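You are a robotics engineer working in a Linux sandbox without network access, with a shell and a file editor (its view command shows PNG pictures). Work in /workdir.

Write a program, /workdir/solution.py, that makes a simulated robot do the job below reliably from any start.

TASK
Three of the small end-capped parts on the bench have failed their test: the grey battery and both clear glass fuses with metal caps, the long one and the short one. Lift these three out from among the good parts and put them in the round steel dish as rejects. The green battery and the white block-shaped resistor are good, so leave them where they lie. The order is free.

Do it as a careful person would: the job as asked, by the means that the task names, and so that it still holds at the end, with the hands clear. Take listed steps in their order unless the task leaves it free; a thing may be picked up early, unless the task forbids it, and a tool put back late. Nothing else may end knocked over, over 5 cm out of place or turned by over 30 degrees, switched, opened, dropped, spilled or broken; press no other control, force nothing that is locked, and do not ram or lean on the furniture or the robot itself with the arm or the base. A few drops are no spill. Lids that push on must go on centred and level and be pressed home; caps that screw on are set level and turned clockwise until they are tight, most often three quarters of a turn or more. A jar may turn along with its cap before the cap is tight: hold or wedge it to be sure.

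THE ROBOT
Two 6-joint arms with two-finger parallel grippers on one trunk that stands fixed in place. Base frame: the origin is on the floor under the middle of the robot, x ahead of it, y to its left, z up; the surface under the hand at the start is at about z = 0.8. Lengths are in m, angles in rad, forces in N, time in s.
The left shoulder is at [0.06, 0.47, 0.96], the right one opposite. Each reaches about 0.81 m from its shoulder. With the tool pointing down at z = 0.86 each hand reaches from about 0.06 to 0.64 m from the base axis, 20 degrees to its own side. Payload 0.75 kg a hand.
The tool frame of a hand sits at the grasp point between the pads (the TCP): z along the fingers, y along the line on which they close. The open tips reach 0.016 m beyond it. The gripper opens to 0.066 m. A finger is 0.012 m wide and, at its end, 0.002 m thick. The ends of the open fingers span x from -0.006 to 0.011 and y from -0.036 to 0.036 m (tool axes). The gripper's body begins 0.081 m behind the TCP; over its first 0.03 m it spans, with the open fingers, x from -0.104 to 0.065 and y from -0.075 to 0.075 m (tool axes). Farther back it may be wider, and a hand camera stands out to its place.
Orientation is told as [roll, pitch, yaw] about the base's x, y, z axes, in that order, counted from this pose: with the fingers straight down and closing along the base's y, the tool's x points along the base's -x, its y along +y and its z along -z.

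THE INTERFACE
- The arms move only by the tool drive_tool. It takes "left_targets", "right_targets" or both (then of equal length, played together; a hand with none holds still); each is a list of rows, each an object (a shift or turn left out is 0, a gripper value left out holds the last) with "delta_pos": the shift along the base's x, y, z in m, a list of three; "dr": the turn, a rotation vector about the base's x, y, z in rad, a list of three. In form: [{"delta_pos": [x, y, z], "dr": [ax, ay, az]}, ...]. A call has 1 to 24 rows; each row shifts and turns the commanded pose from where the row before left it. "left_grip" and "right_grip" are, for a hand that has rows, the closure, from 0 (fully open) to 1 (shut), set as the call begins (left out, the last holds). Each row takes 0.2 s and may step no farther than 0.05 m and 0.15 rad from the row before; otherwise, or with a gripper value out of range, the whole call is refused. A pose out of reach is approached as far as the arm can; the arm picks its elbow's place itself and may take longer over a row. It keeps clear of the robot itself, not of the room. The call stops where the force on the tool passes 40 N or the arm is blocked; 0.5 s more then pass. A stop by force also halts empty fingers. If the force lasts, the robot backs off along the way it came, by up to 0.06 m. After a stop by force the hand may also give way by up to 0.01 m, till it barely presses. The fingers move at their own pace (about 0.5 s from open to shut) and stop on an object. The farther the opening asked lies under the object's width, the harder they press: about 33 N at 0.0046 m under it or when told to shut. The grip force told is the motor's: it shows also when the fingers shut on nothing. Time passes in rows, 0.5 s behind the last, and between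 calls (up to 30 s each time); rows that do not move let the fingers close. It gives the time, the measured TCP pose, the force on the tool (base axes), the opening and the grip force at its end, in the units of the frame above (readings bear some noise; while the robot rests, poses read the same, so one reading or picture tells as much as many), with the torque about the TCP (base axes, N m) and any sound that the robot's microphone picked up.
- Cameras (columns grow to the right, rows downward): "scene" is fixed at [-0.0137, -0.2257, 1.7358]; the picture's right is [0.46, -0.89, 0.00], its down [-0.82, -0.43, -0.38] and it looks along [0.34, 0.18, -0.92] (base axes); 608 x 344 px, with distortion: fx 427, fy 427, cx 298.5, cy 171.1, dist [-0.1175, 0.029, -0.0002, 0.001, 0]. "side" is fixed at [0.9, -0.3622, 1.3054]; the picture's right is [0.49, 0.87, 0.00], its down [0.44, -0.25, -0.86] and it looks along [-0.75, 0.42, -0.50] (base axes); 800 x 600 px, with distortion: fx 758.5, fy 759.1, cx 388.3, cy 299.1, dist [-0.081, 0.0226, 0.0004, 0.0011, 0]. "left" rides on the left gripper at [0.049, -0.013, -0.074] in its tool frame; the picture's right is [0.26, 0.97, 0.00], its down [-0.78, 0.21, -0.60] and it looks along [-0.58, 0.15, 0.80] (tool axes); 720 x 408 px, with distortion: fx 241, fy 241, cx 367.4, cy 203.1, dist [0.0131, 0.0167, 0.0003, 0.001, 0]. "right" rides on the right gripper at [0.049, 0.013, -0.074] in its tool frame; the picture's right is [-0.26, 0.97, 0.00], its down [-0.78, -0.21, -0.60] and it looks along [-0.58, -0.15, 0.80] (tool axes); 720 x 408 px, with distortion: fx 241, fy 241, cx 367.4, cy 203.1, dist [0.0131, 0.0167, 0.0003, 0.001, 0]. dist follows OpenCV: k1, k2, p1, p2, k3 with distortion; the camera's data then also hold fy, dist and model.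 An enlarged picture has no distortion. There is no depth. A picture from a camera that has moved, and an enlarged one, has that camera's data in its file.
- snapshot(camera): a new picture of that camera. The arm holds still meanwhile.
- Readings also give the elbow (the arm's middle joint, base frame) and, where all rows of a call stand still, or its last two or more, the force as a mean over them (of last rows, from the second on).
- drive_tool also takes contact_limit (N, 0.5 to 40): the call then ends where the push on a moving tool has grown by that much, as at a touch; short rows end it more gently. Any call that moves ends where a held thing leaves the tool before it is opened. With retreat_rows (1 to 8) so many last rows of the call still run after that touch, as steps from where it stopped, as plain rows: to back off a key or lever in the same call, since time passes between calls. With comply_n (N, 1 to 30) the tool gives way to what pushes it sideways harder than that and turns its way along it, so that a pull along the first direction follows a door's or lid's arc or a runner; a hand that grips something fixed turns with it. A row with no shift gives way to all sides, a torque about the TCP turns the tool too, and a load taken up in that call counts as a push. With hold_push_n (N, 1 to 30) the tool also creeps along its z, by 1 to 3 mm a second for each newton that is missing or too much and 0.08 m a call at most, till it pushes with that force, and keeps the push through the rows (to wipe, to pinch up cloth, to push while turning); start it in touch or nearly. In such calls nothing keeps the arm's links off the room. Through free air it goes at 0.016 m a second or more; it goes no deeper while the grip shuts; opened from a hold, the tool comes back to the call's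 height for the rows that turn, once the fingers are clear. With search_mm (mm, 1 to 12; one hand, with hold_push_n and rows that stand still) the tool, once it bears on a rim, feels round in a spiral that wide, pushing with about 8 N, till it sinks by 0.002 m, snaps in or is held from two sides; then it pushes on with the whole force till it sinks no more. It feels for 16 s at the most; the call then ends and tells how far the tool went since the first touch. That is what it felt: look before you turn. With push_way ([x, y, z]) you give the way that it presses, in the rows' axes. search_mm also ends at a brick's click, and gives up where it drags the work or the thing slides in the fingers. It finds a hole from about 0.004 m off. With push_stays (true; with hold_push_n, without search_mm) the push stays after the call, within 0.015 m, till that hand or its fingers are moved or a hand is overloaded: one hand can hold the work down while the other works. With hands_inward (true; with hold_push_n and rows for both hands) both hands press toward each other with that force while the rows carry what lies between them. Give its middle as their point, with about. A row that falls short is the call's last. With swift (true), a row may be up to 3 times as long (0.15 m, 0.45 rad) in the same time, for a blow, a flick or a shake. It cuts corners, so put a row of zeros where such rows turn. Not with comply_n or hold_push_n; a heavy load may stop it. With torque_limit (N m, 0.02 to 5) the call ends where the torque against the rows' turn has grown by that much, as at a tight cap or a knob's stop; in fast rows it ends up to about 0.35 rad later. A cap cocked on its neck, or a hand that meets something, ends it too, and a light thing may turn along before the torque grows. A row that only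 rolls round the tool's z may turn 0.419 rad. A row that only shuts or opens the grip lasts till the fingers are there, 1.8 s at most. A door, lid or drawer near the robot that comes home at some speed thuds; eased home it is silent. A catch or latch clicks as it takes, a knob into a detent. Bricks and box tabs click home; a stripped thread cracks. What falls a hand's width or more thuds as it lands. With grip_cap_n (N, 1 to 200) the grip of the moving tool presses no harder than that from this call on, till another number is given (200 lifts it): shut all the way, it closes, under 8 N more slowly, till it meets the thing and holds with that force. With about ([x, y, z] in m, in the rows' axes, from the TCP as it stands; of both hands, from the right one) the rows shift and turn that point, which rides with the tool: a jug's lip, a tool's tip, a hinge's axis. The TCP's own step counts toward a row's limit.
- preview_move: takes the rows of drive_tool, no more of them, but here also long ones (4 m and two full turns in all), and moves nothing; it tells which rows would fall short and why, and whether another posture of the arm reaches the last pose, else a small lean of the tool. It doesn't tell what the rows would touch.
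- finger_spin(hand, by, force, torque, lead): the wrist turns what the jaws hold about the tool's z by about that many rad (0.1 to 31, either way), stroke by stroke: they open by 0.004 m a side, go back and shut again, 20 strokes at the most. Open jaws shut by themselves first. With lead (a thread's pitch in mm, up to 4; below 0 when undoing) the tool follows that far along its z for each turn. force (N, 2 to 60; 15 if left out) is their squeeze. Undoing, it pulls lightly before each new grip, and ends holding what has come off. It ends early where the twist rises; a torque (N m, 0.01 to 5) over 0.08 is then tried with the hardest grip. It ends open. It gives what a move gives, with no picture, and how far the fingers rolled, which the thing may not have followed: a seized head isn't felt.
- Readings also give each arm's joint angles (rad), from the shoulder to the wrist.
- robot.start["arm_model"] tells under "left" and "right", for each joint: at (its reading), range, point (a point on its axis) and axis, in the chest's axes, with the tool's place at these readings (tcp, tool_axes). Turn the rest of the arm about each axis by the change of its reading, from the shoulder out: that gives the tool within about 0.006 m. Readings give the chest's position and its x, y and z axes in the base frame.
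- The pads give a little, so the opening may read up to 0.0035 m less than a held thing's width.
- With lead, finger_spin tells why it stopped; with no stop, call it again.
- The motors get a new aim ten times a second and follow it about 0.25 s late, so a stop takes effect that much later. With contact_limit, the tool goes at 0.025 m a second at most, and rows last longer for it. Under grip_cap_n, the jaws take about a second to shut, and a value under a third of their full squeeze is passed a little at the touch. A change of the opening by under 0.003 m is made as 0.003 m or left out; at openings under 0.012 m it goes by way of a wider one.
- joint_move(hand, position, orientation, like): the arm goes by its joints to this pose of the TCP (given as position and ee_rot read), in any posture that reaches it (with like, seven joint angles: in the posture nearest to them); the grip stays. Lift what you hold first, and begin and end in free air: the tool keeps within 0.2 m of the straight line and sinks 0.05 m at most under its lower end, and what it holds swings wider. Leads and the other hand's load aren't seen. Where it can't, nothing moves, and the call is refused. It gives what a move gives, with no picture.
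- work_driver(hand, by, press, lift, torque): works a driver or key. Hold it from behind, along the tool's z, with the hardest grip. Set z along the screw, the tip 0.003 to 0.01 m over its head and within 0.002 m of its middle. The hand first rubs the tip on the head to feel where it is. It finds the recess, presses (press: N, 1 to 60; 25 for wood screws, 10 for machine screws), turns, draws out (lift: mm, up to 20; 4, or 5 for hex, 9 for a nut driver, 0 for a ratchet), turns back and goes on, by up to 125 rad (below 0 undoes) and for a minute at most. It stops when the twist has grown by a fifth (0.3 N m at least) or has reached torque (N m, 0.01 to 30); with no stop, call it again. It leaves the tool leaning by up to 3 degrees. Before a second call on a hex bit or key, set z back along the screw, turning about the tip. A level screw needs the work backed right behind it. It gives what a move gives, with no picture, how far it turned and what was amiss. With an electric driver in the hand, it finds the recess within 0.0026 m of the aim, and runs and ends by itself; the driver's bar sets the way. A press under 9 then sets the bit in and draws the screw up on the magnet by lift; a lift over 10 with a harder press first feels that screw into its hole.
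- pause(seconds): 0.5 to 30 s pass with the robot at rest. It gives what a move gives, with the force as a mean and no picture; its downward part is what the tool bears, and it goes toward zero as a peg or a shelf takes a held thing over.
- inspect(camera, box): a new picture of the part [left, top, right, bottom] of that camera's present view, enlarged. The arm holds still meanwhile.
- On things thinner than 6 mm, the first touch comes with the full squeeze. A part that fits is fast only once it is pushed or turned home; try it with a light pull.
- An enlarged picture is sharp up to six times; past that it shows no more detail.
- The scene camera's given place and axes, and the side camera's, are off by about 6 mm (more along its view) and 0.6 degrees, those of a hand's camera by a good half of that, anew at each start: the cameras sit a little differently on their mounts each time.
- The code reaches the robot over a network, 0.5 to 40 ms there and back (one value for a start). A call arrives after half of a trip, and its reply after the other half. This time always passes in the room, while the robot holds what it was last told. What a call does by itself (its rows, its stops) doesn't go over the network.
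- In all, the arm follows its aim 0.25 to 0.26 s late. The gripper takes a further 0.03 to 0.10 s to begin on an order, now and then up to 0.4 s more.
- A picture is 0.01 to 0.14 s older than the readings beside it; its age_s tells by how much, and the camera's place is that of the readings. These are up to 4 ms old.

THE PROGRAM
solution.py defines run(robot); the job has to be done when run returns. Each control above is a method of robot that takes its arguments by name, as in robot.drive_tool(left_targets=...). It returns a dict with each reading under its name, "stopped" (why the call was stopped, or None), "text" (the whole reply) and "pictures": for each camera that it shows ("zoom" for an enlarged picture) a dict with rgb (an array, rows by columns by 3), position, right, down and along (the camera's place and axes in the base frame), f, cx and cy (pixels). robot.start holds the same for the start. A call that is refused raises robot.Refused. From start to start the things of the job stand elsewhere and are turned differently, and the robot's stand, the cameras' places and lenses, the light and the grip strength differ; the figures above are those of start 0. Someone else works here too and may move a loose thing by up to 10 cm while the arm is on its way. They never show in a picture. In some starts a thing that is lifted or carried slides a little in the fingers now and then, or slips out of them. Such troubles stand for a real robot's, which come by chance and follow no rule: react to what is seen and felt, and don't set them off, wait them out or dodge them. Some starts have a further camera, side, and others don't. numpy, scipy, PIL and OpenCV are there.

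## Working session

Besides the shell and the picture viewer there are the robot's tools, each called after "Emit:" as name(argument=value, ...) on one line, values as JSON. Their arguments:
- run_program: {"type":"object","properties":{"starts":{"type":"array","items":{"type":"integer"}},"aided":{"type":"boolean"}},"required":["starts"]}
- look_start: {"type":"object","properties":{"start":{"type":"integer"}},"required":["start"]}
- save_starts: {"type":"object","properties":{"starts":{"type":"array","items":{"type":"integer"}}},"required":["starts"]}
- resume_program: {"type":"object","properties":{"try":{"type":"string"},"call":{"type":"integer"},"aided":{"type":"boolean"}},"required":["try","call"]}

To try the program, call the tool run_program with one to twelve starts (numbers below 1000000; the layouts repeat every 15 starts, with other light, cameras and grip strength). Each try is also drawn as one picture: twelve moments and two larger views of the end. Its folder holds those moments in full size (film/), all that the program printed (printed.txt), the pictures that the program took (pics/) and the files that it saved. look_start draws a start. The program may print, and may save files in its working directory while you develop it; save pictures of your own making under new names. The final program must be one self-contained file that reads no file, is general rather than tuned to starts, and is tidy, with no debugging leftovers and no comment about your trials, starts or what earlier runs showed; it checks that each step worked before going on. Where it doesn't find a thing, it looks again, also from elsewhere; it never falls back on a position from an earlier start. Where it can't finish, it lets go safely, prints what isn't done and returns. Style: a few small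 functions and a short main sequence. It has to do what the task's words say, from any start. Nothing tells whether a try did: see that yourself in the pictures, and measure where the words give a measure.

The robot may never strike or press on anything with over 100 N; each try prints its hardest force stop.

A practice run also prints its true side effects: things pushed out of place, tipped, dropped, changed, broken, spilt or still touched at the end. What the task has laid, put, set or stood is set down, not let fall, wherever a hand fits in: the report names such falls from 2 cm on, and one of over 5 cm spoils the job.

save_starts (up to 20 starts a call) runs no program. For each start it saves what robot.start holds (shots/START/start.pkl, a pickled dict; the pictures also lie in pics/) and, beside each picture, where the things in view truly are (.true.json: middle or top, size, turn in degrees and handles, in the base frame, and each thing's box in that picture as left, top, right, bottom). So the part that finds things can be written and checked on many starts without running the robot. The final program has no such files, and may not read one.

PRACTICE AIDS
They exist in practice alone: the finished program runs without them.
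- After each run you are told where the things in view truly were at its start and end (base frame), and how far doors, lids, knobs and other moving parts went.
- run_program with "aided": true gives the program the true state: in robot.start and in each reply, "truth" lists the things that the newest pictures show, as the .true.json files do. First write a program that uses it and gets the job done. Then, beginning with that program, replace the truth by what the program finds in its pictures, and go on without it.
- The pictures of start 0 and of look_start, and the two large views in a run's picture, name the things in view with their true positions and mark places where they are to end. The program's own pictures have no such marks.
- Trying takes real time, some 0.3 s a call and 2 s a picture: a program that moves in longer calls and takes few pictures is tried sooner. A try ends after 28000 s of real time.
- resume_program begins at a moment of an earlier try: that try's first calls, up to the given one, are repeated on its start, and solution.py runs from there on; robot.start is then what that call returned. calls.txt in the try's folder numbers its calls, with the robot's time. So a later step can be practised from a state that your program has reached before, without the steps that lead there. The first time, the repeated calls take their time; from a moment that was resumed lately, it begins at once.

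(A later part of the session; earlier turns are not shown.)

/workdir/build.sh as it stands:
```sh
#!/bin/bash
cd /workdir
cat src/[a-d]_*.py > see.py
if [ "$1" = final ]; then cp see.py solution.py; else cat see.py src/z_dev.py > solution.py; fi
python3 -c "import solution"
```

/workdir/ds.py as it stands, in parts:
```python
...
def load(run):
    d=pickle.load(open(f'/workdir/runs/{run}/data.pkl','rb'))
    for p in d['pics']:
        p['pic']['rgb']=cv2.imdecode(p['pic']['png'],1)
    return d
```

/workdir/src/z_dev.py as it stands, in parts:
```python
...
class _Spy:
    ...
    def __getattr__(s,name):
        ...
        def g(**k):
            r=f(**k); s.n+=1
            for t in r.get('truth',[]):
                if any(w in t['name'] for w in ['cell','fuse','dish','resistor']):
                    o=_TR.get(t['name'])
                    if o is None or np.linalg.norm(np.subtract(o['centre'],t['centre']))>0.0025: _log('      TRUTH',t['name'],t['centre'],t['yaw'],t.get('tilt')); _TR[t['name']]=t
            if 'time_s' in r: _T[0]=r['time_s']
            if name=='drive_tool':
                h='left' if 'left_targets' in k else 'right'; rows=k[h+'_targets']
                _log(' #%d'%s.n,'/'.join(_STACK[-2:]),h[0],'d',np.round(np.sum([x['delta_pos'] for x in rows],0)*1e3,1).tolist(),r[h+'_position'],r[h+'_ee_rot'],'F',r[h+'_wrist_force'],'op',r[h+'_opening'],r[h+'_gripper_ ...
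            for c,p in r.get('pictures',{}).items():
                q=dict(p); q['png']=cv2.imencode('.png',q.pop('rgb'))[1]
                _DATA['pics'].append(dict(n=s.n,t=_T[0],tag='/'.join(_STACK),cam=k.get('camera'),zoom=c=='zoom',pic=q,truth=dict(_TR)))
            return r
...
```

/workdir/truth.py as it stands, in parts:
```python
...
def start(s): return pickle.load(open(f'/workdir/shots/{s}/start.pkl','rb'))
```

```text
truly, at the end (base frame, m): grey penlight cell middle [0.262, -0.041, 0.807], turned 72.0 degrees; steel parts dish middle [0.35, -0.339, 0.821], turned -102.0 degrees; long glass fuse middle [0.387, -0.233, 0.803], turned -3.0 degrees; short glass fuse middle [0.372, -0.185, 0.803], turned 137.0 degrees; green penlight cell middle [0.494, -0.18, 0.807], turned 73.0 degrees; cement power resistor middle [0.37, 0.029, 0.804], turned -131.0 degrees; red supply lead middle [0.611, 0.388, 0.814]; black supply lead middle [0.645, 0.354, 0.815]; red lead alligator clip middle [0.588, 0.173, 0.803], turned -104.0 degrees; red lead clip jaw middle [0.607, 0.162, 0.804], turned to -0.0 degrees (shut 0.0, open 21.0); black lead alligator clip middle [0.65, 0.176, 0.803], turned -98.0 degrees; red meter lead plug middle [0.606, -0.363, 0.84], turned -90.0 degrees; ballpoint pen middle [0.608, 0.116, 0.811], turned -167.0 degrees; black meter lead plug middle [0.606, -0.337, 0.84], turned -90.0 degrees; ten-way switch block middle [0.67, 0.143, 0.81], turned -90.0 degrees; bit eight jumper middle [0.696, 0.117, 0.817], turned -90.0 degrees
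truly, parts that move: calculator clear key slides from 0 (shut) to 2 (open) mm: -0 at the start, -0 to -0 on the way, -0 at the end; calculator zero key slides from 0 (shut) to 2 (open) mm: -0 at the start, -0 to -0 on the way, -0 at the end; calculator equals key slides from 0 (shut) to 2 (open) mm: -0 at the start, -0 to -0 on the way, -0 at the end; calculator one key slides from 0 (shut) to 2 (open) mm: -0 at the start, -0 to -0 on the way, -0 at the end; calculator plus key slides from 0 (shut) to 2 (open) mm: -0 at the start, -0 to -0 on the way, -0 at the end; calculator two key slides from 0 (shut) to 2 (open) mm: -0 at the start, -0 to -0 on the way, -0 at the end; calculator three key slides from 0 (shut) to 2 (open) mm: -0 at the start, -0 to -0 on the way, -0 at the end; calculator four key slides from 0 (shut) to 2 (open) mm: -0 at the start, -0 to -0 on the way, -0 at the end
Looking again: left arm: stopped in row 16 (left hand): the arm was blocked; the commanded pose is now the measured one.
Looking again: the left arm does not get to its place.
Looking again: the left arm does not get to its place.
Looking again: the left arm does not get to its place.
Looking again: the left arm does not get to its place.
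Looking again: the left arm does not get to its place.
Looking again: the left arm does not get to its place.
Looking again: the left arm does not get to its place.
Looking again: the left arm does not get to its place.
Looking again: the left arm does not get to its place.
Looking again: the left arm does not get to its place.
Looking again: the left arm does not get to its place.
Looking again: the left arm does not get to its place.
Looking again: the left arm does not get to its place.
Looking again: the left arm does not get to its place.
Looking again: the left arm does not get to its place.
Looking again: the left arm does not get to its place.
Looking again: the left arm does not get to its place.
Looking again: the left arm does not get to its place.
The hands are not clear: the left arm does not get to its place.
Not done: not seen to arrive in the dish: grey battery, long fuse, short fuse.

start 124: the program ran to its end; ended at 165 s after 207 calls; force stops 0; side effects: none; picture: runs/010_start124/film.png
truly, at the start (base frame, m): grey penlight cell middle [0.447, 0.267, 0.807], turned 168.0 degrees; steel parts dish middle [0.342, -0.093, 0.821], turned -66.0 degrees; long glass fuse middle [0.37, 0.216, 0.803], turned -84.0 degrees; short glass fuse middle [0.379, 0.128, 0.803], turned -101.0 degrees; green penlight cell middle [0.29, 0.13, 0.807], turned 77.0 degrees; cement power resistor middle [0.393, 0.323, 0.804], turned -160.0 degrees; calculator clear key middle [0.541, -0.091, 0.816], slid to -0.0 (shut 0.0, open 0.002); calculator zero key middle [0.541, -0.114, 0.816], slid to -0.0 (shut 0.0, open 0.002); calculator equals key middle [0.541, -0.137, 0.816], slid to -0.0 (shut 0.0, open 0.002); calculator plus key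 middle [0.541, -0.16, 0.816], slid to -0.0 (shut 0.0, open 0.002); calculator one key middle [0.564, -0.091, 0.816], slid to -0.0 (shut 0.0, open 0.002); calculator two key middle [0.564, -0.114, 0.816], slid to -0.0 (shut 0.0, open 0.002); calculator three key middle [0.564, -0.137, 0.816], slid to -0.0 (shut 0.0, open 0.002); calculator minus key middle [0.564, -0.16, 0.816], slid to -0.0 (shut 0.0, open 0.002); calculator four key middle [0.586, -0.091, 0.816], slid to -0.0 (shut 0.0, open 0.002); calculator five key middle [0.586, -0.114, 0.816], slid to -0.0 (shut 0.0, open 0.002)
truly, at the end (base frame, m): grey penlight cell middle [0.363, -0.077, 0.821], turned 111.0 degrees; steel parts dish middle [0.342, -0.093, 0.821], turned -66.0 degrees; long glass fuse middle [0.308, -0.095, 0.817], turned -74.0 degrees; short glass fuse middle [0.326, -0.065, 0.817], turned -71.0 degrees; green penlight cell middle [0.29, 0.13, 0.807], turned 77.0 degrees; cement power resistor middle [0.393, 0.323, 0.804], turned -160.0 degrees; red meter lead middle [0.619, -0.542, 0.806]; black meter lead middle [0.626, -0.544, 0.806]; red meter probe middle [0.646, -0.54, 0.806], turned -90.0 degrees; red meter lead plug middle [0.606, -0.363, 0.84], turned -90.0 degrees; pliers middle [0.63, 0.762, 0.808], turned -10.0 degrees; black meter probe middle [0.646, -0.485, 0.806], turned -90.0 degrees
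truly, parts that move: calculator clear key slides from 0 (shut) to 2 (open) mm: -0 at the start, -0 to -0 on the way, -0 at the end; calculator zero key slides from 0 (shut) to 2 (open) mm: -0 at the start, -0 to -0 on the way, -0 at the end; calculator equals key slides from 0 (shut) to 2 (open) mm: -0 at the start, -0 to -0 on the way, -0 at the end; calculator plus key slides from 0 (shut) to 2 (open) mm: -0 at the start, -0 to -0 on the way, -0 at the end; calculator one key slides from 0 (shut) to 2 (open) mm: -0 at the start, -0 to -0 on the way, -0 at the end; calculator two key slides from 0 (shut) to 2 (open) mm: -0 at the start, -0 to -0 on the way, -0 at the end; calculator three key slides from 0 (shut) to 2 (open) mm: -0 at the start, -0 to -0 on the way, -0 at the end; calculator minus key slides from 0 (shut) to 2 (open) mm: -0 at the start, -0 to -0 on the way, -0 at the end
The grey battery and both fuses lie in the dish.

start 125: the program ran to its end; ended at 215 s after 268 calls; force stops 0; side effects: none; picture: runs/010_start125/film.png
truly, at the start (base frame, m): grey penlight cell middle [0.366, 0.125, 0.807], turned 28.0 degrees; steel parts dish middle [0.407, -0.217, 0.821], turned -179.0 degrees; long glass fuse middle [0.368, -0.035, 0.803], turned 93.0 degrees; short glass fuse middle [0.424, -0.087, 0.803], turned 2.0 degrees; green penlight cell middle [0.458, -0.045, 0.807], turned -179.0 degrees; cement power resistor middle [0.464, 0.057, 0.804], turned 4.0 degrees; calculator plus key middle [0.591, -0.21, 0.816], slid to -0.0 (shut 0.0, open 0.002); calculator equals key middle [0.591, -0.187, 0.816], slid to -0.0 (shut 0.0, open 0.002); pen click button middle [0.591, 0.051, 0.804], slid to -0.0 (shut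 0.0, open 0.006); calculator zero key middle [0.591, -0.164, 0.816], slid to -0.0 (shut 0.0, open 0.002); calculator clear key middle [0.591, -0.141, 0.816], slid to -0.0 (shut 0.0, open 0.002); calculator minus key middle [0.614, -0.21, 0.816], slid to -0.0 (shut 0.0, open 0.002); calculator three key middle [0.614, -0.187, 0.816], slid to -0.0 (shut 0.0, open 0.002); calculator two key middle [0.614, -0.164, 0.816], slid to -0.0 (shut 0.0, open 0.002); calculator one key middle [0.614, -0.141, 0.816], slid to -0.0 (shut 0.0, open 0.002); red lead alligator clip middle [0.638, 0.123, 0.803], turned -104.0 degrees
truly, at the end (base frame, m): grey penlight cell middle [0.394, -0.205, 0.821], turned 36.0 degrees; steel parts dish middle [0.407, -0.217, 0.821], turned -179.0 degrees; long glass fuse middle [0.425, -0.239, 0.817], turned 29.0 degrees; short glass fuse middle [0.436, -0.208, 0.817], turned 31.0 degrees; green penlight cell middle [0.458, -0.045, 0.807], turned -179.0 degrees; cement power resistor middle [0.464, 0.057, 0.804], turned 4.0 degrees; red meter lead middle [0.67, -0.592, 0.806]; black meter lead middle [0.676, -0.594, 0.806]
truly, parts that move: calculator plus key slides from 0 (shut) to 2 (open) mm: -0 at the start, -0 to -0 on the way, -0 at the end; calculator equals key slides from 0 (shut) to 2 (open) mm: -0 at the start, -0 to -0 on the way, -0 at the end; pen click button slides from 0 (shut) to 6 (open) mm: -0 at the start, -0 to -0 on the way, -0 at the end; calculator zero key slides from 0 (shut) to 2 (open) mm: -0 at the start, -0 to -0 on the way, -0 at the end; calculator clear key slides from 0 (shut) to 2 (open) mm: -0 at the start, -0 to -0 on the way, -0 at the end; calculator minus key slides from 0 (shut) to 2 (open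) mm: -0 at the start, -0 to -0 on the way, -0 at the end; calculator three key slides from 0 (shut) to 2 (open) mm: -0 at the start, -0 to -0 on the way, -0 at the end; calculator two key slides from 0 (shut) to 2 (open) mm: -0 at the start, -0 to -0 on the way, -0 at the end
The grey battery and both fuses lie in the dish.

start 126: the program ran to its end; ended at 260 s after 325 calls; force stops 0; side effects: none; picture: runs/010_start126/film.png
truly, at the start (base frame, m): grey penlight cell middle [0.357, 0.322, 0.807], turned 147.0 degrees; steel parts dish middle [0.394, -0.11, 0.821], turned -175.0 degrees; long glass fuse middle [0.39, 0.129, 0.803], turned 161.0 degrees; short glass fuse middle [0.41, 0.012, 0.803], turned -6.0 degrees; green penlight cell middle [0.289, 0.27, 0.807], turned 45.0 degrees; cement power resistor middle [0.369, 0.438, 0.804], turned 64.0 degrees; calculator clear key middle [0.541, -0.091, 0.816], slid to -0.0 (shut 0.0, open 0.002); calculator zero key middle [0.541, -0.114, 0.816], slid to -0.0 (shut 0.0, open 0.002); calculator equals key middle [0.541, -0.137, 0.816], slid to -0.0 (shut 0.0, open 0.002); calculator one key middle [0.564, -0.091, 0.816], slid to -0.0 (shut 0.0, open 0.002); calculator two key middle [0.564, -0.114, 0.816], slid to -0.0 (shut 0.0, open 0.002); calculator plus key middle [0.541, -0.16, 0.816], slid to -0.0 (shut 0.0, open 0.002); calculator three key middle [0.564, -0.137, 0.816], slid to -0.0 (shut 0.0, open 0.002); calculator four key middle [0.586, -0.091, 0.816], slid to -0.0 (shut 0.0, open 0.002); pen click button middle [0.541, 0.101, 0.804], slid to -0.0 (shut 0.0, open 0.006); calculator minus key middle [0.564, -0.16, 0.816], slid to -0.0 (shut 0.0, open 0.002)
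truly, at the end (base frame, m): grey penlight cell middle [0.414, -0.122, 0.821], turned -132.0 degrees; steel parts dish middle [0.394, -0.11, 0.821], turned -175.0 degrees; long glass fuse middle [0.378, -0.09, 0.817], turned -127.0 degrees; short glass fuse middle [0.375, -0.127, 0.817], turned 51.0 degrees; green penlight cell middle [0.289, 0.27, 0.807], turned 45.0 degrees; cement power resistor middle [0.369, 0.438, 0.804], turned 64.0 degrees; red meter lead middle [0.619, -0.542, 0.806]; black meter lead middle [0.626, -0.544, 0.806]; pliers middle [0.63, 0.762, 0.808], turned -10.0 degrees; red meter probe middle [0.646, -0.54, 0.806], turned -90.0 degrees; red meter lead plug middle [0.606, -0.363, 0.84], turned -90.0 degrees
truly, parts that move: calculator clear key slides from 0 (shut) to 2 (open) mm: -0 at the start, -0 to -0 on the way, -0 at the end; calculator zero key slides from 0 (shut) to 2 (open) mm: -0 at the start, -0 to -0 on the way, -0 at the end; calculator equals key slides from 0 (shut) to 2 (open) mm: -0 at the start, -0 to -0 on the way, -0 at the end; calculator one key slides from 0 (shut) to 2 (open) mm: -0 at the start, -0 to -0 on the way, -0 at the end; calculator two key slides from 0 (shut) to 2 (open) mm: -0 at the start, -0 to -0 on the way, -0 at the end; calculator plus key slides from 0 (shut) to 2 (open) mm: -0 at the start, -0 to -0 on the way, -0 at the end; calculator three key slides from 0 (shut) to 2 (open) mm: -0 at the start, -0 to -0 on the way, -0 at the end; calculator four key slides from 0 (shut) to 2 (open) mm: -0 at the start, -0 to -0 on the way, -0 at the end
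The grey battery and both fuses lie in the dish.

start 127: the program ran to its end; ended at 193 s after 234 calls; force stops 0; side effects: none; picture: runs/010_start127/film.png
truly, at the start (base frame, m): grey penlight cell middle [0.337, -0.02, 0.807], turned -1.0 degrees; steel parts dish middle [0.323, -0.299, 0.821], turned 149.0 degrees; long glass fuse middle [0.269, -0.066, 0.803], turned 17.0 degrees; short glass fuse middle [0.436, -0.131, 0.803], turned -141.0 degrees; green penlight cell middle [0.478, 0.046, 0.807], turned -154.0 degrees; cement power resistor middle [0.414, 0.138, 0.804], turned 138.0 degrees; pen click button middle [0.541, 0.101, 0.804], slid to -0.0 (shut 0.0, open 0.006); calculator clear key middle [0.541, -0.091, 0.816], slid to -0.0 (shut 0.0, open 0.002); calculator zero key middle [0.541, -0.114, 0.816], slid to -0.0 (shut 0.0, open 0.002); calculator one key middle [0.564, -0.091, 0.816], slid to -0.0 (shut 0.0, open 0.002); calculator equals key middle [0.541, -0.137, 0.816], slid to -0.0 (shut 0.0, open 0.002); calculator two key middle [0.564, -0.114, 0.816], slid to -0.0 (shut 0.0, open 0.002); calculator plus key middle [0.541, -0.16, 0.816], slid to -0.0 (shut 0.0, open 0.002); calculator four key middle [0.586, -0.091, 0.816], slid to -0.0 (shut 0.0, open 0.002); calculator three key middle [0.564, -0.137, 0.816], slid to -0.0 (shut 0.0, open 0.002); calculator five key middle [0.586, -0.114, 0.816], slid to -0.0 (shut 0.0, open 0.002)
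truly, at the end (base frame, m): grey penlight cell middle [0.344, -0.297, 0.821], turned 26.0 degrees; steel parts dish middle [0.323, -0.3, 0.821], turned 149.0 degrees; long glass fuse middle [0.318, -0.285, 0.817], turned 32.0 degrees; short glass fuse middle [0.346, -0.331, 0.817], turned -159.0 degrees; green penlight cell middle [0.478, 0.046, 0.807], turned -154.0 degrees; cement power resistor middle [0.414, 0.138, 0.804], turned 138.0 degrees; red meter lead middle [0.619, -0.542, 0.806]; black meter lead middle [0.626, -0.544, 0.806]; pliers middle [0.63, 0.762, 0.808], turned -10.0 degrees; red meter probe middle [0.646, -0.54, 0.806], turned -90.0 degrees; red meter lead plug middle [0.606, -0.363, 0.84], turned -90.0 degrees; black meter probe middle [0.646, -0.485, 0.806], turned -90.0 degrees; red supply lead middle [0.611, 0.388, 0.814]
truly, parts that move: pen click button slides from 0 (shut) to 6 (open) mm: -0 at the start, -0 to -0 on the way, -0 at the end; calculator clear key slides from 0 (shut) to 2 (open) mm: -0 at the start, -0 to -0 on the way, -0 at the end; calculator zero key slides from 0 (shut) to 2 (open) mm: -0 at the start, -0 to -0 on the way, -0 at the end; calculator one key slides from 0 (shut) to 2 (open) mm: -0 at the start, -0 to -0 on the way, -0 at the end; calculator equals key slides from 0 (shut) to 2 (open) mm: -0 at the start, -0 to -0 on the way, -0 at the end; calculator two key slides from 0 (shut) to 2 (open) mm: -0 at the start, -0 to -0 on the way, -0 at the end; calculator plus key slides from 0 (shut) to 2 (open) mm: -0 at the start, -0 to -0 on the way, -0 at the end; calculator four key slides from 0 (shut) to 2 (open) mm: -0 at the start, -0 to -0 on the way, -0 at the end
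Looking again: the long fuse is not where it was seen.
The grey battery and both fuses lie in the dish.

start 128: the program ran to its end; ended at 151 s after 192 calls; force stops 0; side effects: none; picture: runs/010_start128/film.png
truly, at the start (base frame, m): grey penlight cell middle [0.343, -0.03, 0.807], turned -96.0 degrees; steel parts dish middle [0.328, -0.35, 0.821], turned -19.0 degrees; long glass fuse middle [0.329, -0.231, 0.803], turned 2.0 degrees; short glass fuse middle [0.382, -0.205, 0.803], turned 115.0 degrees; green penlight cell middle [0.491, -0.041, 0.807], turned 59.0 degrees; cement power resistor middle [0.267, -0.046, 0.804], turned -113.0 degrees; red supply lead middle [0.611, 0.338, 0.814]; black supply lead middle [0.645, 0.304, 0.815]; pliers middle [0.63, 0.712, 0.808], turned -10.0 degrees; red meter lead plug middle [0.606, -0.413, 0.84], turned -90.0 degrees; black meter lead plug middle [0.606, -0.387, 0.84], turned -90.0 degrees; red supply lead plug middle [0.784, 0.447, 0.874], turned -90.0 degrees; black supply lead plug middle [0.784, 0.413, 0.874], turned -90.0 degrees; supply mains switch middle [0.794, 0.498, 0.87], turned to 10.0 degrees (shut -10.0, open 10.0); supply output switch middle [0.794, 0.36, 0.87], turned to 10.0 degrees (shut -10.0, open 10.0)
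truly, at the end (base frame, m): grey penlight cell middle [0.341, -0.37, 0.821], turned -162.0 degrees; steel parts dish middle [0.328, -0.35, 0.821], turned -19.0 degrees; long glass fuse middle [0.337, -0.327, 0.817], turned 26.0 degrees; short glass fuse middle [0.357, -0.341, 0.817], turned 22.0 degrees; green penlight cell middle [0.491, -0.041, 0.807], turned 59.0 degrees; cement power resistor middle [0.267, -0.046, 0.804], turned -113.0 degrees; red meter lead middle [0.619, -0.592, 0.806]; black meter lead middle [0.626, -0.594, 0.806]; pliers middle [0.63, 0.712, 0.808], turned -10.0 degrees; red meter lead plug middle [0.606, -0.413, 0.84], turned -90.0 degrees; black meter lead plug middle [0.606, -0.387, 0.84], turned -90.0 degrees; red meter probe middle [0.646, -0.59, 0.806], turned -90.0 degrees; black meter probe middle [0.646, -0.535, 0.806], turned -90.0 degrees
truly, parts that move: supply mains switch turns from -10 (shut) to 10 (open) degrees: 10 at the start, 10 to 10 on the way, 10 at the end; supply output switch turns from -10 (shut) to 10 (open) degrees: 10 at the start, 10 to 10 on the way, 10 at the end; calculator clear key slides from 0 (shut) to 2 (open) mm: -0 at the start, -0 to -0 on the way, -0 at the end; calculator zero key slides from 0 (shut) to 2 (open) mm: -0 at the start, -0 to -0 on the way, -0 at the end; calculator one key slides from 0 (shut) to 2 (open) mm: -0 at the start, -0 to -0 on the way, -0 at the end; calculator equals key slides from 0 (shut) to 2 (open) mm: -0 at the start, -0 to -0 on the way, -0 at the end; calculator two key slides from 0 (shut) to 2 (open) mm: -0 at the start, -0 to -0 on the way, -0 at the end; calculator plus key slides from 0 (shut) to 2 (open) mm: -0 at the start, -0 to -0 on the way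, -0 at the end
The grey battery and both fuses lie in the dish.

start 129: the program ran to its end; ended at 161 s after 203 calls; force stops 0; side effects: none; picture: runs/010_start129/film.png
truly, at the start (base frame, m): grey penlight cell middle [0.47, -0.025, 0.807], turned 82.0 degrees; steel parts dish middle [0.423, -0.308, 0.821], turned -6.0 degrees; long glass fuse middle [0.42, -0.095, 0.803], turned -100.0 degrees; short glass fuse middle [0.486, -0.203, 0.803], turned 68.0 degrees; green penlight cell middle [0.405, 0.008, 0.807], turned 176.0 degrees; cement power resistor middle [0.318, -0.011, 0.804], turned -141.0 degrees; pliers middle [0.63, 0.762, 0.808], turned -10.0 degrees; red supply lead middle [0.611, 0.388, 0.814]; black supply lead middle [0.645, 0.354, 0.815]; calculator plus key middle [0.541, -0.16, 0.816], slid to -0.0 (shut 0.0, open 0.002); supply mains switch middle [0.794, 0.548, 0.87], turned to 10.0 degrees (shut -10.0, open 10.0); red supply lead plug middle [0.784, 0.497, 0.874], turned -90.0 degrees; black meter lead plug middle [0.606, -0.337, 0.84], turned -90.0 degrees; calculator equals key middle [0.541, -0.137, 0.816], slid to -0.0 (shut 0.0, open 0.002); red meter lead plug middle [0.606, -0.363, 0.84], turned -90.0 degrees; calculator minus key middle [0.564, -0.16, 0.816], slid to -0.0 (shut 0.0, open 0.002)
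truly, at the end (base frame, m): grey penlight cell middle [0.432, -0.335, 0.821], turned 21.0 degrees; steel parts dish middle [0.423, -0.308, 0.821], turned -6.0 degrees; long glass fuse middle [0.402, -0.296, 0.817], turned -152.0 degrees; short glass fuse middle [0.403, -0.322, 0.817], turned 25.0 degrees; green penlight cell middle [0.405, 0.008, 0.807], turned 176.0 degrees; cement power resistor middle [0.318, -0.011, 0.804], turned -141.0 degrees; red meter lead middle [0.62, -0.542, 0.806]; black meter lead middle [0.626, -0.544, 0.806]; pliers middle [0.63, 0.762, 0.808], turned -10.0 degrees; red meter probe middle [0.646, -0.54, 0.806], turned -90.0 degrees; red meter lead plug middle [0.606, -0.363, 0.84], turned -90.0 degrees; black meter probe middle [0.646, -0.485, 0.806], turned -90.0 degrees; red supply lead middle [0.611, 0.388, 0.814]
truly, parts that move: calculator plus key slides from 0 (shut) to 2 (open) mm: -0 at the start, -0 to -0 on the way, -0 at the end; supply mains switch turns from -10 (shut) to 10 (open) degrees: 10 at the start, 10 to 10 on the way, 10 at the end; calculator equals key slides from 0 (shut) to 2 (open) mm: -0 at the start, -0 to -0 on the way, -0 at the end; calculator minus key slides from 0 (shut) to 2 (open) mm: -0 at the start, -0 to -0 on the way, -0 at the end; calculator zero key slides from 0 (shut) to 2 (open) mm: -0 at the start, -0 to -0 on the way, -0 at the end; calculator clear key slides from 0 (shut) to 2 (open) mm: -0 at the start, -0 to -0 on the way, -0 at the end; calculator one key slides from 0 (shut) to 2 (open) mm: -0 at the start, -0 to -0 on the way, -0 at the end; calculator two key slides from 0 (shut) to 2 (open) mm: -0 at the start, -0 to -0 on the way, -0 at the end
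The grey battery and both fuses lie in the dish.

start 130: the program ran to its end; ended at 188 s after 224 calls; force stops 0; side effects: none; picture: runs/010_start130/film.png
truly, at the start (base frame, m): grey penlight cell middle [0.325, -0.013, 0.807], turned 22.0 degrees; steel parts dish middle [0.275, -0.255, 0.821], turned 86.0 degrees; long glass fuse middle [0.238, -0.008, 0.803], turned 156.0 degrees; short glass fuse middle [0.422, -0.099, 0.803], turned 33.0 degrees; green penlight cell middle [0.448, 0.034, 0.807], turned 3.0 degrees; cement power resistor middle [0.398, 0.176, 0.804], turned 95.0 degrees; black meter lead plug middle [0.556, -0.287, 0.84], turned -90.0 degrees; red meter lead plug middle [0.556, -0.313, 0.84], turned -90.0 degrees; calculator plus key middle [0.491, -0.109, 0.816], slid to -0.0 (shut 0.0, open 0.002); multimeter selector middle [0.61, -0.3, 0.838], turned to 0.0 degrees (shut 0.0, open 120.0); calculator minus key middle [0.514, -0.109, 0.816], slid to -0.0 (shut 0.0, open 0.002); calculator equals key middle [0.491, -0.086, 0.816], slid to -0.0 (shut 0.0, open 0.002); calculator times key middle [0.536, -0.109, 0.816], slid to -0.0 (shut 0.0, open 0.002); calculator three key middle [0.514, -0.086, 0.816], slid to -0.0 (shut 0.0, open 0.002); calculator clear key middle [0.491, -0.04, 0.816], slid to -0.0 (shut 0.0, open 0.002); calculator zero key middle [0.491, -0.063, 0.816], slid to -0.0 (shut 0.0, open 0.002)
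truly, at the end (base frame, m): grey penlight cell middle [0.269, -0.259, 0.821], turned 42.0 degrees; steel parts dish middle [0.275, -0.255, 0.821], turned 86.0 degrees; long glass fuse middle [0.261, -0.235, 0.817], turned -134.0 degrees; short glass fuse middle [0.283, -0.285, 0.817], turned 36.0 degrees; green penlight cell middle [0.448, 0.034, 0.807], turned 3.0 degrees; cement power resistor middle [0.398, 0.176, 0.804], turned 95.0 degrees; red meter lead middle [0.57, -0.492, 0.806]; black meter lead middle [0.576, -0.494, 0.806]; red supply lead middle [0.561, 0.438, 0.814]; red meter probe middle [0.596, -0.49, 0.806], turned -90.0 degrees; pliers middle [0.58, 0.812, 0.808], turned -10.0 degrees; black meter probe middle [0.596, -0.435, 0.806], turned -90.0 degrees; black supply lead middle [0.595, 0.404, 0.815]; red meter lead plug middle [0.556, -0.313, 0.84], turned -90.0 degrees
truly, parts that move: calculator plus key slides from 0 (shut) to 2 (open) mm: -0 at the start, -0 to -0 on the way, -0 at the end; multimeter selector turns from 0 (shut) to 120 (open) degrees: 0 at the start, 0 to 0 on the way, 0 at the end; calculator minus key slides from 0 (shut) to 2 (open) mm: -0 at the start, -0 to -0 on the way, -0 at the end; calculator equals key slides from 0 (shut) to 2 (open) mm: -0 at the start, -0 to -0 on the way, -0 at the end; calculator times key slides from 0 (shut) to 2 (open) mm: -0 at the start, -0 to -0 on the way, -0 at the end; calculator three key slides from 0 (shut) to 2 (open) mm: -0 at the start, -0 to -0 on the way, -0 at the end; calculator clear key slides from 0 (shut) to 2 (open) mm: -0 at the start, -0 to -0 on the way, -0 at the end; calculator zero key slides from 0 (shut) to 2 (open) mm: -0 at the start, -0 to -0 on the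 way, -0 at the end
Looking again: the short fuse is not where it was seen.
The grey battery and both fuses lie in the dish.

start 131: the program ran to its end; ended at 162 s after 201 calls; force stops 0; side effects: none; picture: runs/010_start131/film.png
truly, at the start (base frame, m): grey penlight cell middle [0.46, 0.181, 0.807], turned 109.0 degrees; steel parts dish middle [0.395, -0.077, 0.821], turned 174.0 degrees; long glass fuse middle [0.286, 0.159, 0.803], turned 157.0 degrees; short glass fuse middle [0.298, 0.075, 0.803], turned 166.0 degrees; green penlight cell middle [0.484, 0.053, 0.807], turned -178.0 degrees; cement power resistor middle [0.292, 0.29, 0.804], turned 6.0 degrees; calculator clear key middle [0.541, -0.091, 0.816], slid to -0.0 (shut 0.0, open 0.002); red supply lead middle [0.611, 0.388, 0.814]; calculator zero key middle [0.541, -0.114, 0.816], slid to -0.0 (shut 0.0, open 0.002); red lead alligator clip middle [0.588, 0.173, 0.803], turned -104.0 degrees; calculator equals key middle [0.541, -0.137, 0.816], slid to -0.0 (shut 0.0, open 0.002); black supply lead middle [0.645, 0.354, 0.815]; calculator plus key middle [0.541, -0.16, 0.816], slid to -0.0 (shut 0.0, open 0.002); calculator one key middle [0.564, -0.091, 0.816], slid to -0.0 (shut 0.0, open 0.002); calculator two key middle [0.564, -0.114, 0.816], slid to -0.0 (shut 0.0, open 0.002); calculator three key middle [0.564, -0.137, 0.816], slid to -0.0 (shut 0.0, open 0.002)
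truly, at the end (base frame, m): grey penlight cell middle [0.416, -0.064, 0.821], turned 125.0 degrees; steel parts dish middle [0.395, -0.077, 0.821], turned 175.0 degrees; long glass fuse middle [0.371, -0.093, 0.817], turned 120.0 degrees; short glass fuse middle [0.377, -0.06, 0.817], turned 122.0 degrees; green penlight cell middle [0.484, 0.053, 0.807], turned -178.0 degrees; cement power resistor middle [0.292, 0.29, 0.804], turned 6.0 degrees; red meter lead middle [0.619, -0.542, 0.806]; black meter lead middle [0.626, -0.544, 0.806]; red meter probe middle [0.646, -0.54, 0.806], turned -90.0 degrees; red meter lead plug middle [0.606, -0.363, 0.84], turned -90.0 degrees
truly, parts that move: calculator clear key slides from 0 (shut) to 2 (open) mm: -0 at the start, -0 to -0 on the way, -0 at the end; calculator zero key slides from 0 (shut) to 2 (open) mm: -0 at the start, -0 to -0 on the way, -0 at the end; calculator equals key slides from 0 (shut) to 2 (open) mm: -0 at the start, -0 to -0 on the way, -0 at the end; calculator plus key slides from 0 (shut) to 2 (open) mm: -0 at the start, -0 to -0 on the way, -0 at the end; calculator one key slides from 0 (shut) to 2 (open) mm: -0 at the start, -0 to -0 on the way, -0 at the end; calculator two key slides from 0 (shut) to 2 (open) mm: -0 at the start, -0 to -0 on the way, -0 at the end; calculator three key slides from 0 (shut) to 2 (open) mm: -0 at the start, -0 to -0 on the way, -0 at the end; calculator minus key slides from 0 (shut) to 2 (open) mm: -0 at the start, -0 to -0 on the way, -0 at the end
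The grey battery and both fuses lie in the dish.
```

View /workdir/runs/010_start123/film.png

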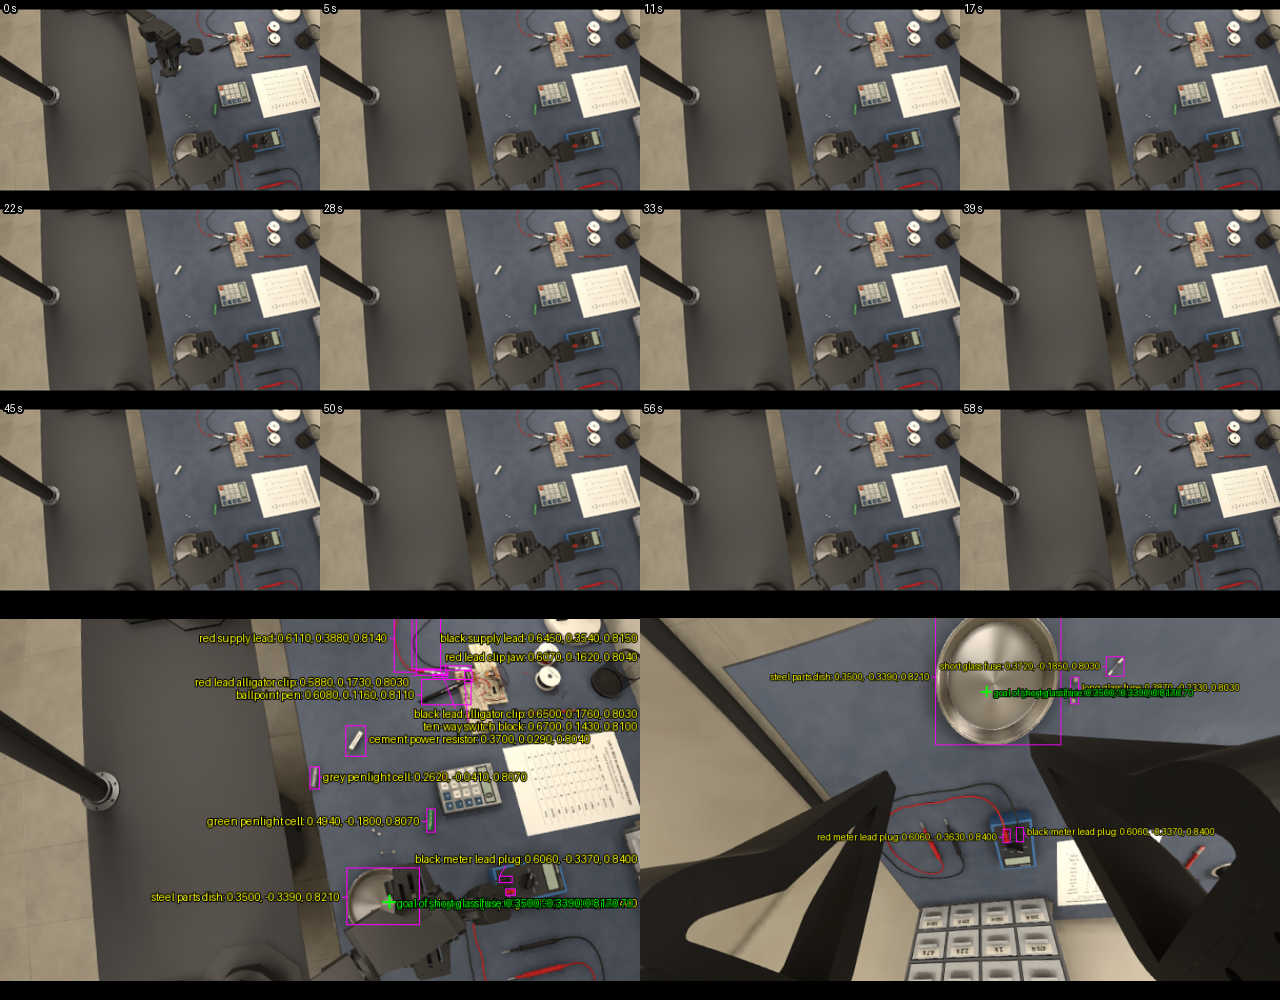

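```bash
cd /workdir; cp solution.py final_v1.py; sed -i "s|'op',r\[h+'_opening'\]|'q',r[h+'_joint angles'],'op',r[h+'_opening']|" src/z_dev.py; ./build.sh; grep -n "joint angles" src/z_dev.py | cut -c1-100; cat runs/010_start123/pics/000_left.json | head -40
```

```text
20:                _log(' #%d'%s.n,'/'.join(_STACK[-2:]),h[0],'d',np.round(np.sum([x['delta_pos'] fo
{"position": [0.2428, -0.0374, 1.0907], "right": [-0.2557, 0.9662, 0.0318], "down": [0.7842, 0.1881, 0.5912], "along": [0.5653, 0.1761, -0.8059], "f": 241.0, "cx": 367.4, "cy": 203.1, "fy": 241.0, "dist": [0.0131, 0.0167, 0.0003, 0.001, 0], "model": "radial", "age_s": 0.026}
```

Emit:
run_program(starts=[123], aided=true)

```text
start 123: the program ran to its end; ended at 58 s after 77 calls; force stops 0; side effects: none; picture: runs/011_start123/film.png
truly, at the start (base frame, m): grey penlight cell middle [0.262, -0.041, 0.807], turned 72.0 degrees; steel parts dish middle [0.35, -0.339, 0.821], turned -102.0 degrees; long glass fuse middle [0.387, -0.233, 0.803], turned -3.0 degrees; short glass fuse middle [0.372, -0.185, 0.803], turned 137.0 degrees; green penlight cell middle [0.494, -0.18, 0.807], turned 73.0 degrees; cement power resistor middle [0.37, 0.029, 0.804], turned -131.0 degrees; calculator clear key middle [0.541, -0.09, 0.816], slid to -0.0 (shut 0.0, open 0.002); calculator zero key middle [0.541, -0.113, 0.816], slid to -0.0 (shut 0.0, open 0.002); calculator equals key middle [0.541, -0.136, 0.816], slid to -0.0 (shut 0.0, open 0.002); calculator one key middle [0.564, -0.09, 0.816], slid to -0.0 (shut 0.0, open 0.002); red meter lead plug middle [0.606, -0.363, 0.84], turned -90.0 degrees; calculator plus key middle [0.541, -0.159, 0.816], slid to -0.0 (shut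 0.0, open 0.002); calculator two key middle [0.564, -0.113, 0.816], slid to -0.0 (shut 0.0, open 0.002); black meter lead plug middle [0.606, -0.337, 0.84], turned -90.0 degrees; calculator three key middle [0.564, -0.136, 0.816], slid to -0.0 (shut 0.0, open 0.002); calculator four key middle [0.586, -0.09, 0.816], slid to -0.0 (shut 0.0, open 0.002)
truly, at the end (base frame, m): grey penlight cell middle [0.262, -0.041, 0.807], turned 72.0 degrees; steel parts dish middle [0.35, -0.339, 0.821], turned -102.0 degrees; long glass fuse middle [0.387, -0.233, 0.803], turned -3.0 degrees; short glass fuse middle [0.372, -0.185, 0.803], turned 137.0 degrees; green penlight cell middle [0.494, -0.18, 0.807], turned 73.0 degrees; cement power resistor middle [0.37, 0.029, 0.804], turned -131.0 degrees; red supply lead middle [0.611, 0.388, 0.814]; black supply lead middle [0.645, 0.354, 0.815]; red lead alligator clip middle [0.588, 0.173, 0.803], turned -104.0 degrees; red lead clip jaw middle [0.607, 0.162, 0.804], turned to -0.0 degrees (shut 0.0, open 21.0); black lead alligator clip middle [0.65, 0.176, 0.803], turned -98.0 degrees; red meter lead plug middle [0.606, -0.363, 0.84], turned -90.0 degrees; ballpoint pen middle [0.608, 0.116, 0.811], turned -167.0 degrees; black meter lead plug middle [0.606, -0.337, 0.84], turned -90.0 degrees; ten-way switch block middle [0.67, 0.143, 0.81], turned -90.0 degrees; bit eight jumper middle [0.696, 0.117, 0.817], turned -90.0 degrees
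truly, parts that move: calculator clear key slides from 0 (shut) to 2 (open) mm: -0 at the start, -0 to -0 on the way, -0 at the end; calculator zero key slides from 0 (shut) to 2 (open) mm: -0 at the start, -0 to -0 on the way, -0 at the end; calculator equals key slides from 0 (shut) to 2 (open) mm: -0 at the start, -0 to -0 on the way, -0 at the end; calculator one key slides from 0 (shut) to 2 (open) mm: -0 at the start, -0 to -0 on the way, -0 at the end; calculator plus key slides from 0 (shut) to 2 (open) mm: -0 at the start, -0 to -0 on the way, -0 at the end; calculator two key slides from 0 (shut) to 2 (open) mm: -0 at the start, -0 to -0 on the way, -0 at the end; calculator three key slides from 0 (shut) to 2 (open) mm: -0 at the start, -0 to -0 on the way, -0 at the end; calculator four key slides from 0 (shut) to 2 (open) mm: -0 at the start, -0 to -0 on the way, -0 at the end
Looking again: left arm: stopped in row 16 (left hand): the arm was blocked; the commanded pose is now the measured one.
Looking again: the left arm does not get to its place.
Looking again: the left arm does not get to its place.
Looking again: the left arm does not get to its place.
Looking again: the left arm does not get to its place.
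Looking again: the left arm does not get to its place.
Looking again: the left arm does not get to its place.
Looking again: the left arm does not get to its place.
Looking again: the left arm does not get to its place.
Looking again: the left arm does not get to its place.
Looking again: the left arm does not get to its place.
Looking again: the left arm does not get to its place.
Looking again: the left arm does not get to its place.
Looking again: the left arm does not get to its place.
Looking again: the left arm does not get to its place.
Looking again: the left arm does not get to its place.
Looking again: the left arm does not get to its place.
Looking again: the left arm does not get to its place.
Looking again: the left arm does not get to its place.
The hands are not clear: the left arm does not get to its place.
Not done: not seen to arrive in the dish: grey battery, long fuse, short fuse.
```

Emit:
save_starts(starts=[123])

```text
shots/123: start.pkl, pics/000_scene.true.json, pics/000_right.true.json, pics/000_left.true.json, pics/000_side.true.json
```

```bash
cd /workdir; head -8 runs/011_start123/log.txt | cut -c1-330; python3 - <<'E'
import pickle,glob,numpy as np
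np.set_printoptions(precision=3,suppress=True,linewidth=200)
s=pickle.load(open('shots/123/start.pkl','rb'))
print(s['text'][:1200])
for side in ('left','right'):
    print(side)
    for k,v in s['arm_model'][side].items(): print('  ',k,v)
for f in sorted(glob.glob('shots/*/start.pkl'),key=lambda f:int(f.split('/')[1])):
    s=pickle.load(open(f,'rb'))
    print(f.split('/')[1],s['left_position'],s['left_ee_rot'],s['left_joint angles'],'|',s['right_position'],s['right_joint angles'])
E
```

```text
   0.0       TRUTH grey penlight cell [0.262, -0.041, 0.807] 72.0 0
   0.0       TRUTH steel parts dish [0.35, -0.339, 0.821] -102.0 0
   0.0       TRUTH long glass fuse [0.387, -0.233, 0.803] -3.0 0
   0.0       TRUTH short glass fuse [0.372, -0.185, 0.803] 137.0 0
   0.0       TRUTH green penlight cell [0.494, -0.18, 0.807] 73.0 0
   0.0       TRUTH cement power resistor [0.37, 0.029, 0.804] -131.0 0
   4.6  #1 clear_hands/park l d [14.8, 632.6, 29.9] [0.5454, 0.3138, 1.0897] [-0.021, -0.014, 0.005] F [-15.4, 4.4, -13.0] q [0.305, 0.88, 0.0, 0.031, 0.021, 2.213, 0.321] op 0.066 0.0 stopped in row 16 (left hand): the arm was blocked; the commanded pose is now the measured one 
   4.6 ! MISHAP left arm: stopped in row 16 (left hand): the arm was blocked; the commanded pose is now the measured one
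time_s: 0.0
left_position: [0.2892, -0.0216, 1.0161]
left_ee_rot: [0.032, 0.014, 0.0]
left_wrist_force: [-0.1, -0.8, 0.0]
left_ft_torque: [0.42, 0.18, 0.01]
left_opening: 0.066
left_gripper_force: 0.1
left_joint angles: [1.134, 0.939, 0.0, 0.197, 0.0, 2.04, 1.133]
left_elbow: [0.1769, 0.2192, 1.0889]
right_position: [0.3377, -0.3642, 1.0696]
right_ee_rot: [0.002, 0.007, 0.002]
right_wrist_force: [-0.3, -0.5, 0.8]
right_ft_torque: [-0.03, 0.04, -0.02]
right_opening: 0.066
right_gripper_force: 0.2
right_joint angles: [0.361, -0.202, 0.0, 1.761, 0.003, 1.588, 0.36]
right_elbow: [0.058, -0.4709, 1.2659]
chest position: [-0.0, -0.0, 0.9601]
chest axes: [[1.0, 0.0, 0.0], [0.0, 1.0, 0.0], [0.0, 0.0, 1.0]]
left
   at [1.13446, 0.93829, 0.0, 0.19722, 0.00052, 2.04012, 1.13289]
   range [[-3.05433, 3.05433], [-1.81514, 1.22173], [0.0, 0.0], [0.03491, 3.10669], [-3.05433, 3.05433], [-1.8326, 2.19911], [-3.05433, 3.05433]]
   point [[0.06, 0.47, -0.048], [0.06, 0.47, 0.0], [0.06, 0.47, 0.0], [0.1771, 0.2188, 0.1293], [0.2538, 0.0544, 0.2136], [0.2921, -0.0277, 0.2558], [0.2906, -0.0245, 0.1511]]
   axis [[0.0, 0.0, -1.0], [0.9063, 0.4227, 0.0], [0.0, 0.0, 0.0], [0.9063, 0.4227, 0.0], [-0.3833, 0.8218, -0.4216], [0.9064, 0.4225, -0.0004], [0.0148, -0.0308, 0.9994]]
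   slides [False, False, False, False, False, False, False]
   tcp [0.2892, -0.0216, 0.0562]
   tool_axes [[-0.9999, 0.0007, 0.014], [0.0012, 0.9995, 0.0308], [-0.014, 0.0308, -0.9994]]
right
   at [0.36146, -0.20159, 0.0, 1.76086, 0.00349, 1.58895, 0.35901]
   range [[-3.05433, 3.05433], [-1.81514, 1.22173], [0.0, 0.0], [0.03491, 3.10669], [-3.05433, 3.05433], [-1.8326, 2.19911], [-3.05433, 3.05433]]
   point [[0.06, -0.47, -0.0481], [0.06, -0.47, 0.0], [0.06, -0.47, 0.0], [0.0584, -0.4706, 0.3058], [0.2454, -0.3999, 0.3081], [0.339, -0.3645, 0.3093], [0.3382, -0.3644, 0.2045]]
   axis [[0.0, 0.0, 1.0], [-0.3537, 0.9354, 0.0], [0.0, 0.0, 0.0], [-0.3537, 0.9354, 0.0], [0.9353, 0.3536, 0.0114], [-0.3537, 0.9354, 0.0034], [-0.0074, 0.0009, -1.0]]
   slides [False, False, False, False, False, False, False]
   tcp [0.3376, -0.3643, 0.1095]
   tool_axes [[-1.0, -0.0016, 0.0066], [-0.0016, 1.0, 0.0009], [-0.0066, 0.0009, -1.0]]
0 [0.3454, 0.0802, 1.0269] [0.01, 0.007, -0.002] [0.939, 0.461, 0.0, 1.028, 0.0, 1.665, 0.937] | [0.3391, -0.2453, 1.1009] [0.679, 0.012, 0.0, 1.421, 0.0, 1.721, 0.675]
1 [0.3442, 0.4335, 1.0588] [0.0, 0.009, 0.0] [0.127, -0.234, 0.0, 1.827, 0.0, 1.557, 0.126] | [0.3962, -0.47, 1.037] [0.0, -0.068, 0.0, 1.728, 0.002, 1.489, 0.002]
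2 [0.2869, 0.3472, 1.0985] [0.003, 0.007, 0.0] [0.496, -0.321, 0.0, 1.775, 0.0, 1.696, 0.494] | [0.2894, 0.0181, 1.0253] [1.131, 0.843, 0.0, 0.353, 0.0, 1.963, 1.129]
3 [0.3961, 0.4692, 1.056] [0.0, 0.01, 0.0] [0.002, -0.07, 0.0, 1.667, 0.0, 1.557, 0.002] | [0.2411, -0.3765, 1.0611] [0.475, -0.511, 0.0, 2.049, 0.002, 1.611, 0.471]
4 [0.3256, 0.3296, 1.069] [0.003, 0.008, -0.002] [0.487, -0.188, 0.0, 1.749, 0.0, 1.59, 0.483] | [0.2863, -0.0482, 1.0765] [1.079, 0.483, 0.0, 0.824, 0.0, 1.85, 1.075]
5 [0.3378, 0.1076, 1.0276] [0.01, 0.007, -0.004] [0.916, 0.353, 0.0, 1.197, 0.0, 1.606, 0.913] | [0.3375, -0.2475, 1.083] [0.675, -0.005, 0.0, 1.499, 0.0, 1.655, 0.674]
6 [0.345, 0.2833, 1.1009] [0.007, 0.009, -0.002] [0.581, -0.049, 0.0, 1.492, 0.0, 1.709, 0.579] | [0.3425, -0.0894, 1.0264] [0.934, 0.424, 0.0, 1.091, -0.002, 1.642, 0.932]
7 [0.2898, 0.0006, 1.0253] [0.014, 0.007, -0.001] [1.115, 0.674, 0.0, 0.67, 0.0, 1.815, 1.114] | [0.339, -0.3313, 1.0599] [0.463, -0.152, 0.0, 1.742, -0.002, 1.56, 0.461]
8 [0.2894, -0.0171, 1.026] [0.014, 0.007, -0.002] [1.129, 0.829, 0.0, 0.379, 0.002, 1.951, 1.129] | [0.3393, -0.4522, 1.0588] [0.063, -0.257, 0.0, 1.85, 0.0, 1.557, 0.061]
9 [0.3495, 0.0579, 1.0259] [0.012, 0.009, 0.0] [0.958, 0.56, 0.0, 0.867, 0.0, 1.731, 0.956] | [0.3936, -0.3961, 1.0601] [0.22, -0.052, 0.0, 1.632, -0.002, 1.571, 0.218]
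10 [0.2899, 0.0084, 1.0512] [0.012, 0.007, -0.002] [1.108, 0.67, 0.0, 0.586, 0.002, 1.899, 1.107] | [0.419, -0.3903, 1.0697] [0.22, 0.035, 0.0, 1.496, -0.002, 1.62, 0.218]
11 [0.3224, 0.2678, 1.0945] [0.007, 0.007, 0.0] [0.658, -0.082, 0.0, 1.552, -0.002, 1.682, 0.656] | [0.2893, -0.0234, 1.0478] [1.096, 0.572, 0.0, 0.773, 0.002, 1.81, 1.093]
12 [0.346, 0.2915, 1.1282] [0.005, 0.009, -0.002] [0.559, -0.042, 0.0, 1.393, 0.0, 1.803, 0.557] | [0.3451, -0.0765, 1.0265] [0.942, 0.475, 0.0, 1.007, 0.003, 1.674, 0.942]
13 [0.3447, 0.2371, 1.0908] [0.007, 0.01, 0.0] [0.684, 0.042, 0.0, 1.417, 0.002, 1.696, 0.684] | [0.3527, -0.0271, 1.0259] [0.986, 0.737, 0.0, 0.552, 0.002, 1.868, 0.983]
14 [0.3415, 0.405, 1.0838] [0.0, 0.009, 0.0] [0.227, -0.223, 0.0, 1.735, 0.002, 1.641, 0.225] | [0.2901, -0.0018, 1.0563] [1.114, 0.761, 0.0, 0.398, 0.002, 1.998, 1.112]
15 [0.2858, 0.053, 1.068] [0.012, 0.005, -0.002] [1.075, 0.447, 0.0, 0.911, 0.0, 1.796, 1.073] | [0.3569, -0.2179, 1.0282] [0.703, 0.112, 0.0, 1.538, 0.0, 1.504, 0.702]
16 [0.3223, 0.3949, 1.0562] [0.002, 0.007, -0.002] [0.278, -0.279, 0.0, 1.88, 0.0, 1.55, 0.276] | [0.2895, -0.0004, 1.0263] [1.115, 0.672, 0.0, 0.667, 0.002, 1.815, 1.114]
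17 [0.3144, 0.3954, 1.0506] [0.002, 0.007, -0.002] [0.284, -0.304, 0.0, 1.922, 0.0, 1.534, 0.283] | [0.2901, 0.0091, 1.0256] [1.124, 0.745, 0.0, 0.538, 0.0, 1.876, 1.121]
18 [0.3958, 0.4694, 1.0362] [0.0, 0.011, 0.0] [0.002, -0.068, 0.0, 1.73, 0.0, 1.491, 0.002] | [0.2639, -0.3818, 1.1468] [0.405, -0.407, 0.0, 1.682, 0.003, 1.871, 0.403]
19 [0.3637, 0.2977, 1.069] [0.005, 0.005, -0.002] [0.517, -0.03, 0.0, 1.576, 0.0, 1.602, 0.515] | [0.3533, -0.0269, 1.0256] [0.986, 0.744, 0.0, 0.541, 0.0, 1.873, 0.984]
123 [0.2892, -0.0216, 1.0161] [0.032, 0.014, 0.0] [1.134, 0.939, 0.0, 0.197, 0.0, 2.04, 1.133] | [0.3377, -0.3642, 1.0696] [0.361, -0.202, 0.0, 1.761, 0.003, 1.588, 0.36]
```

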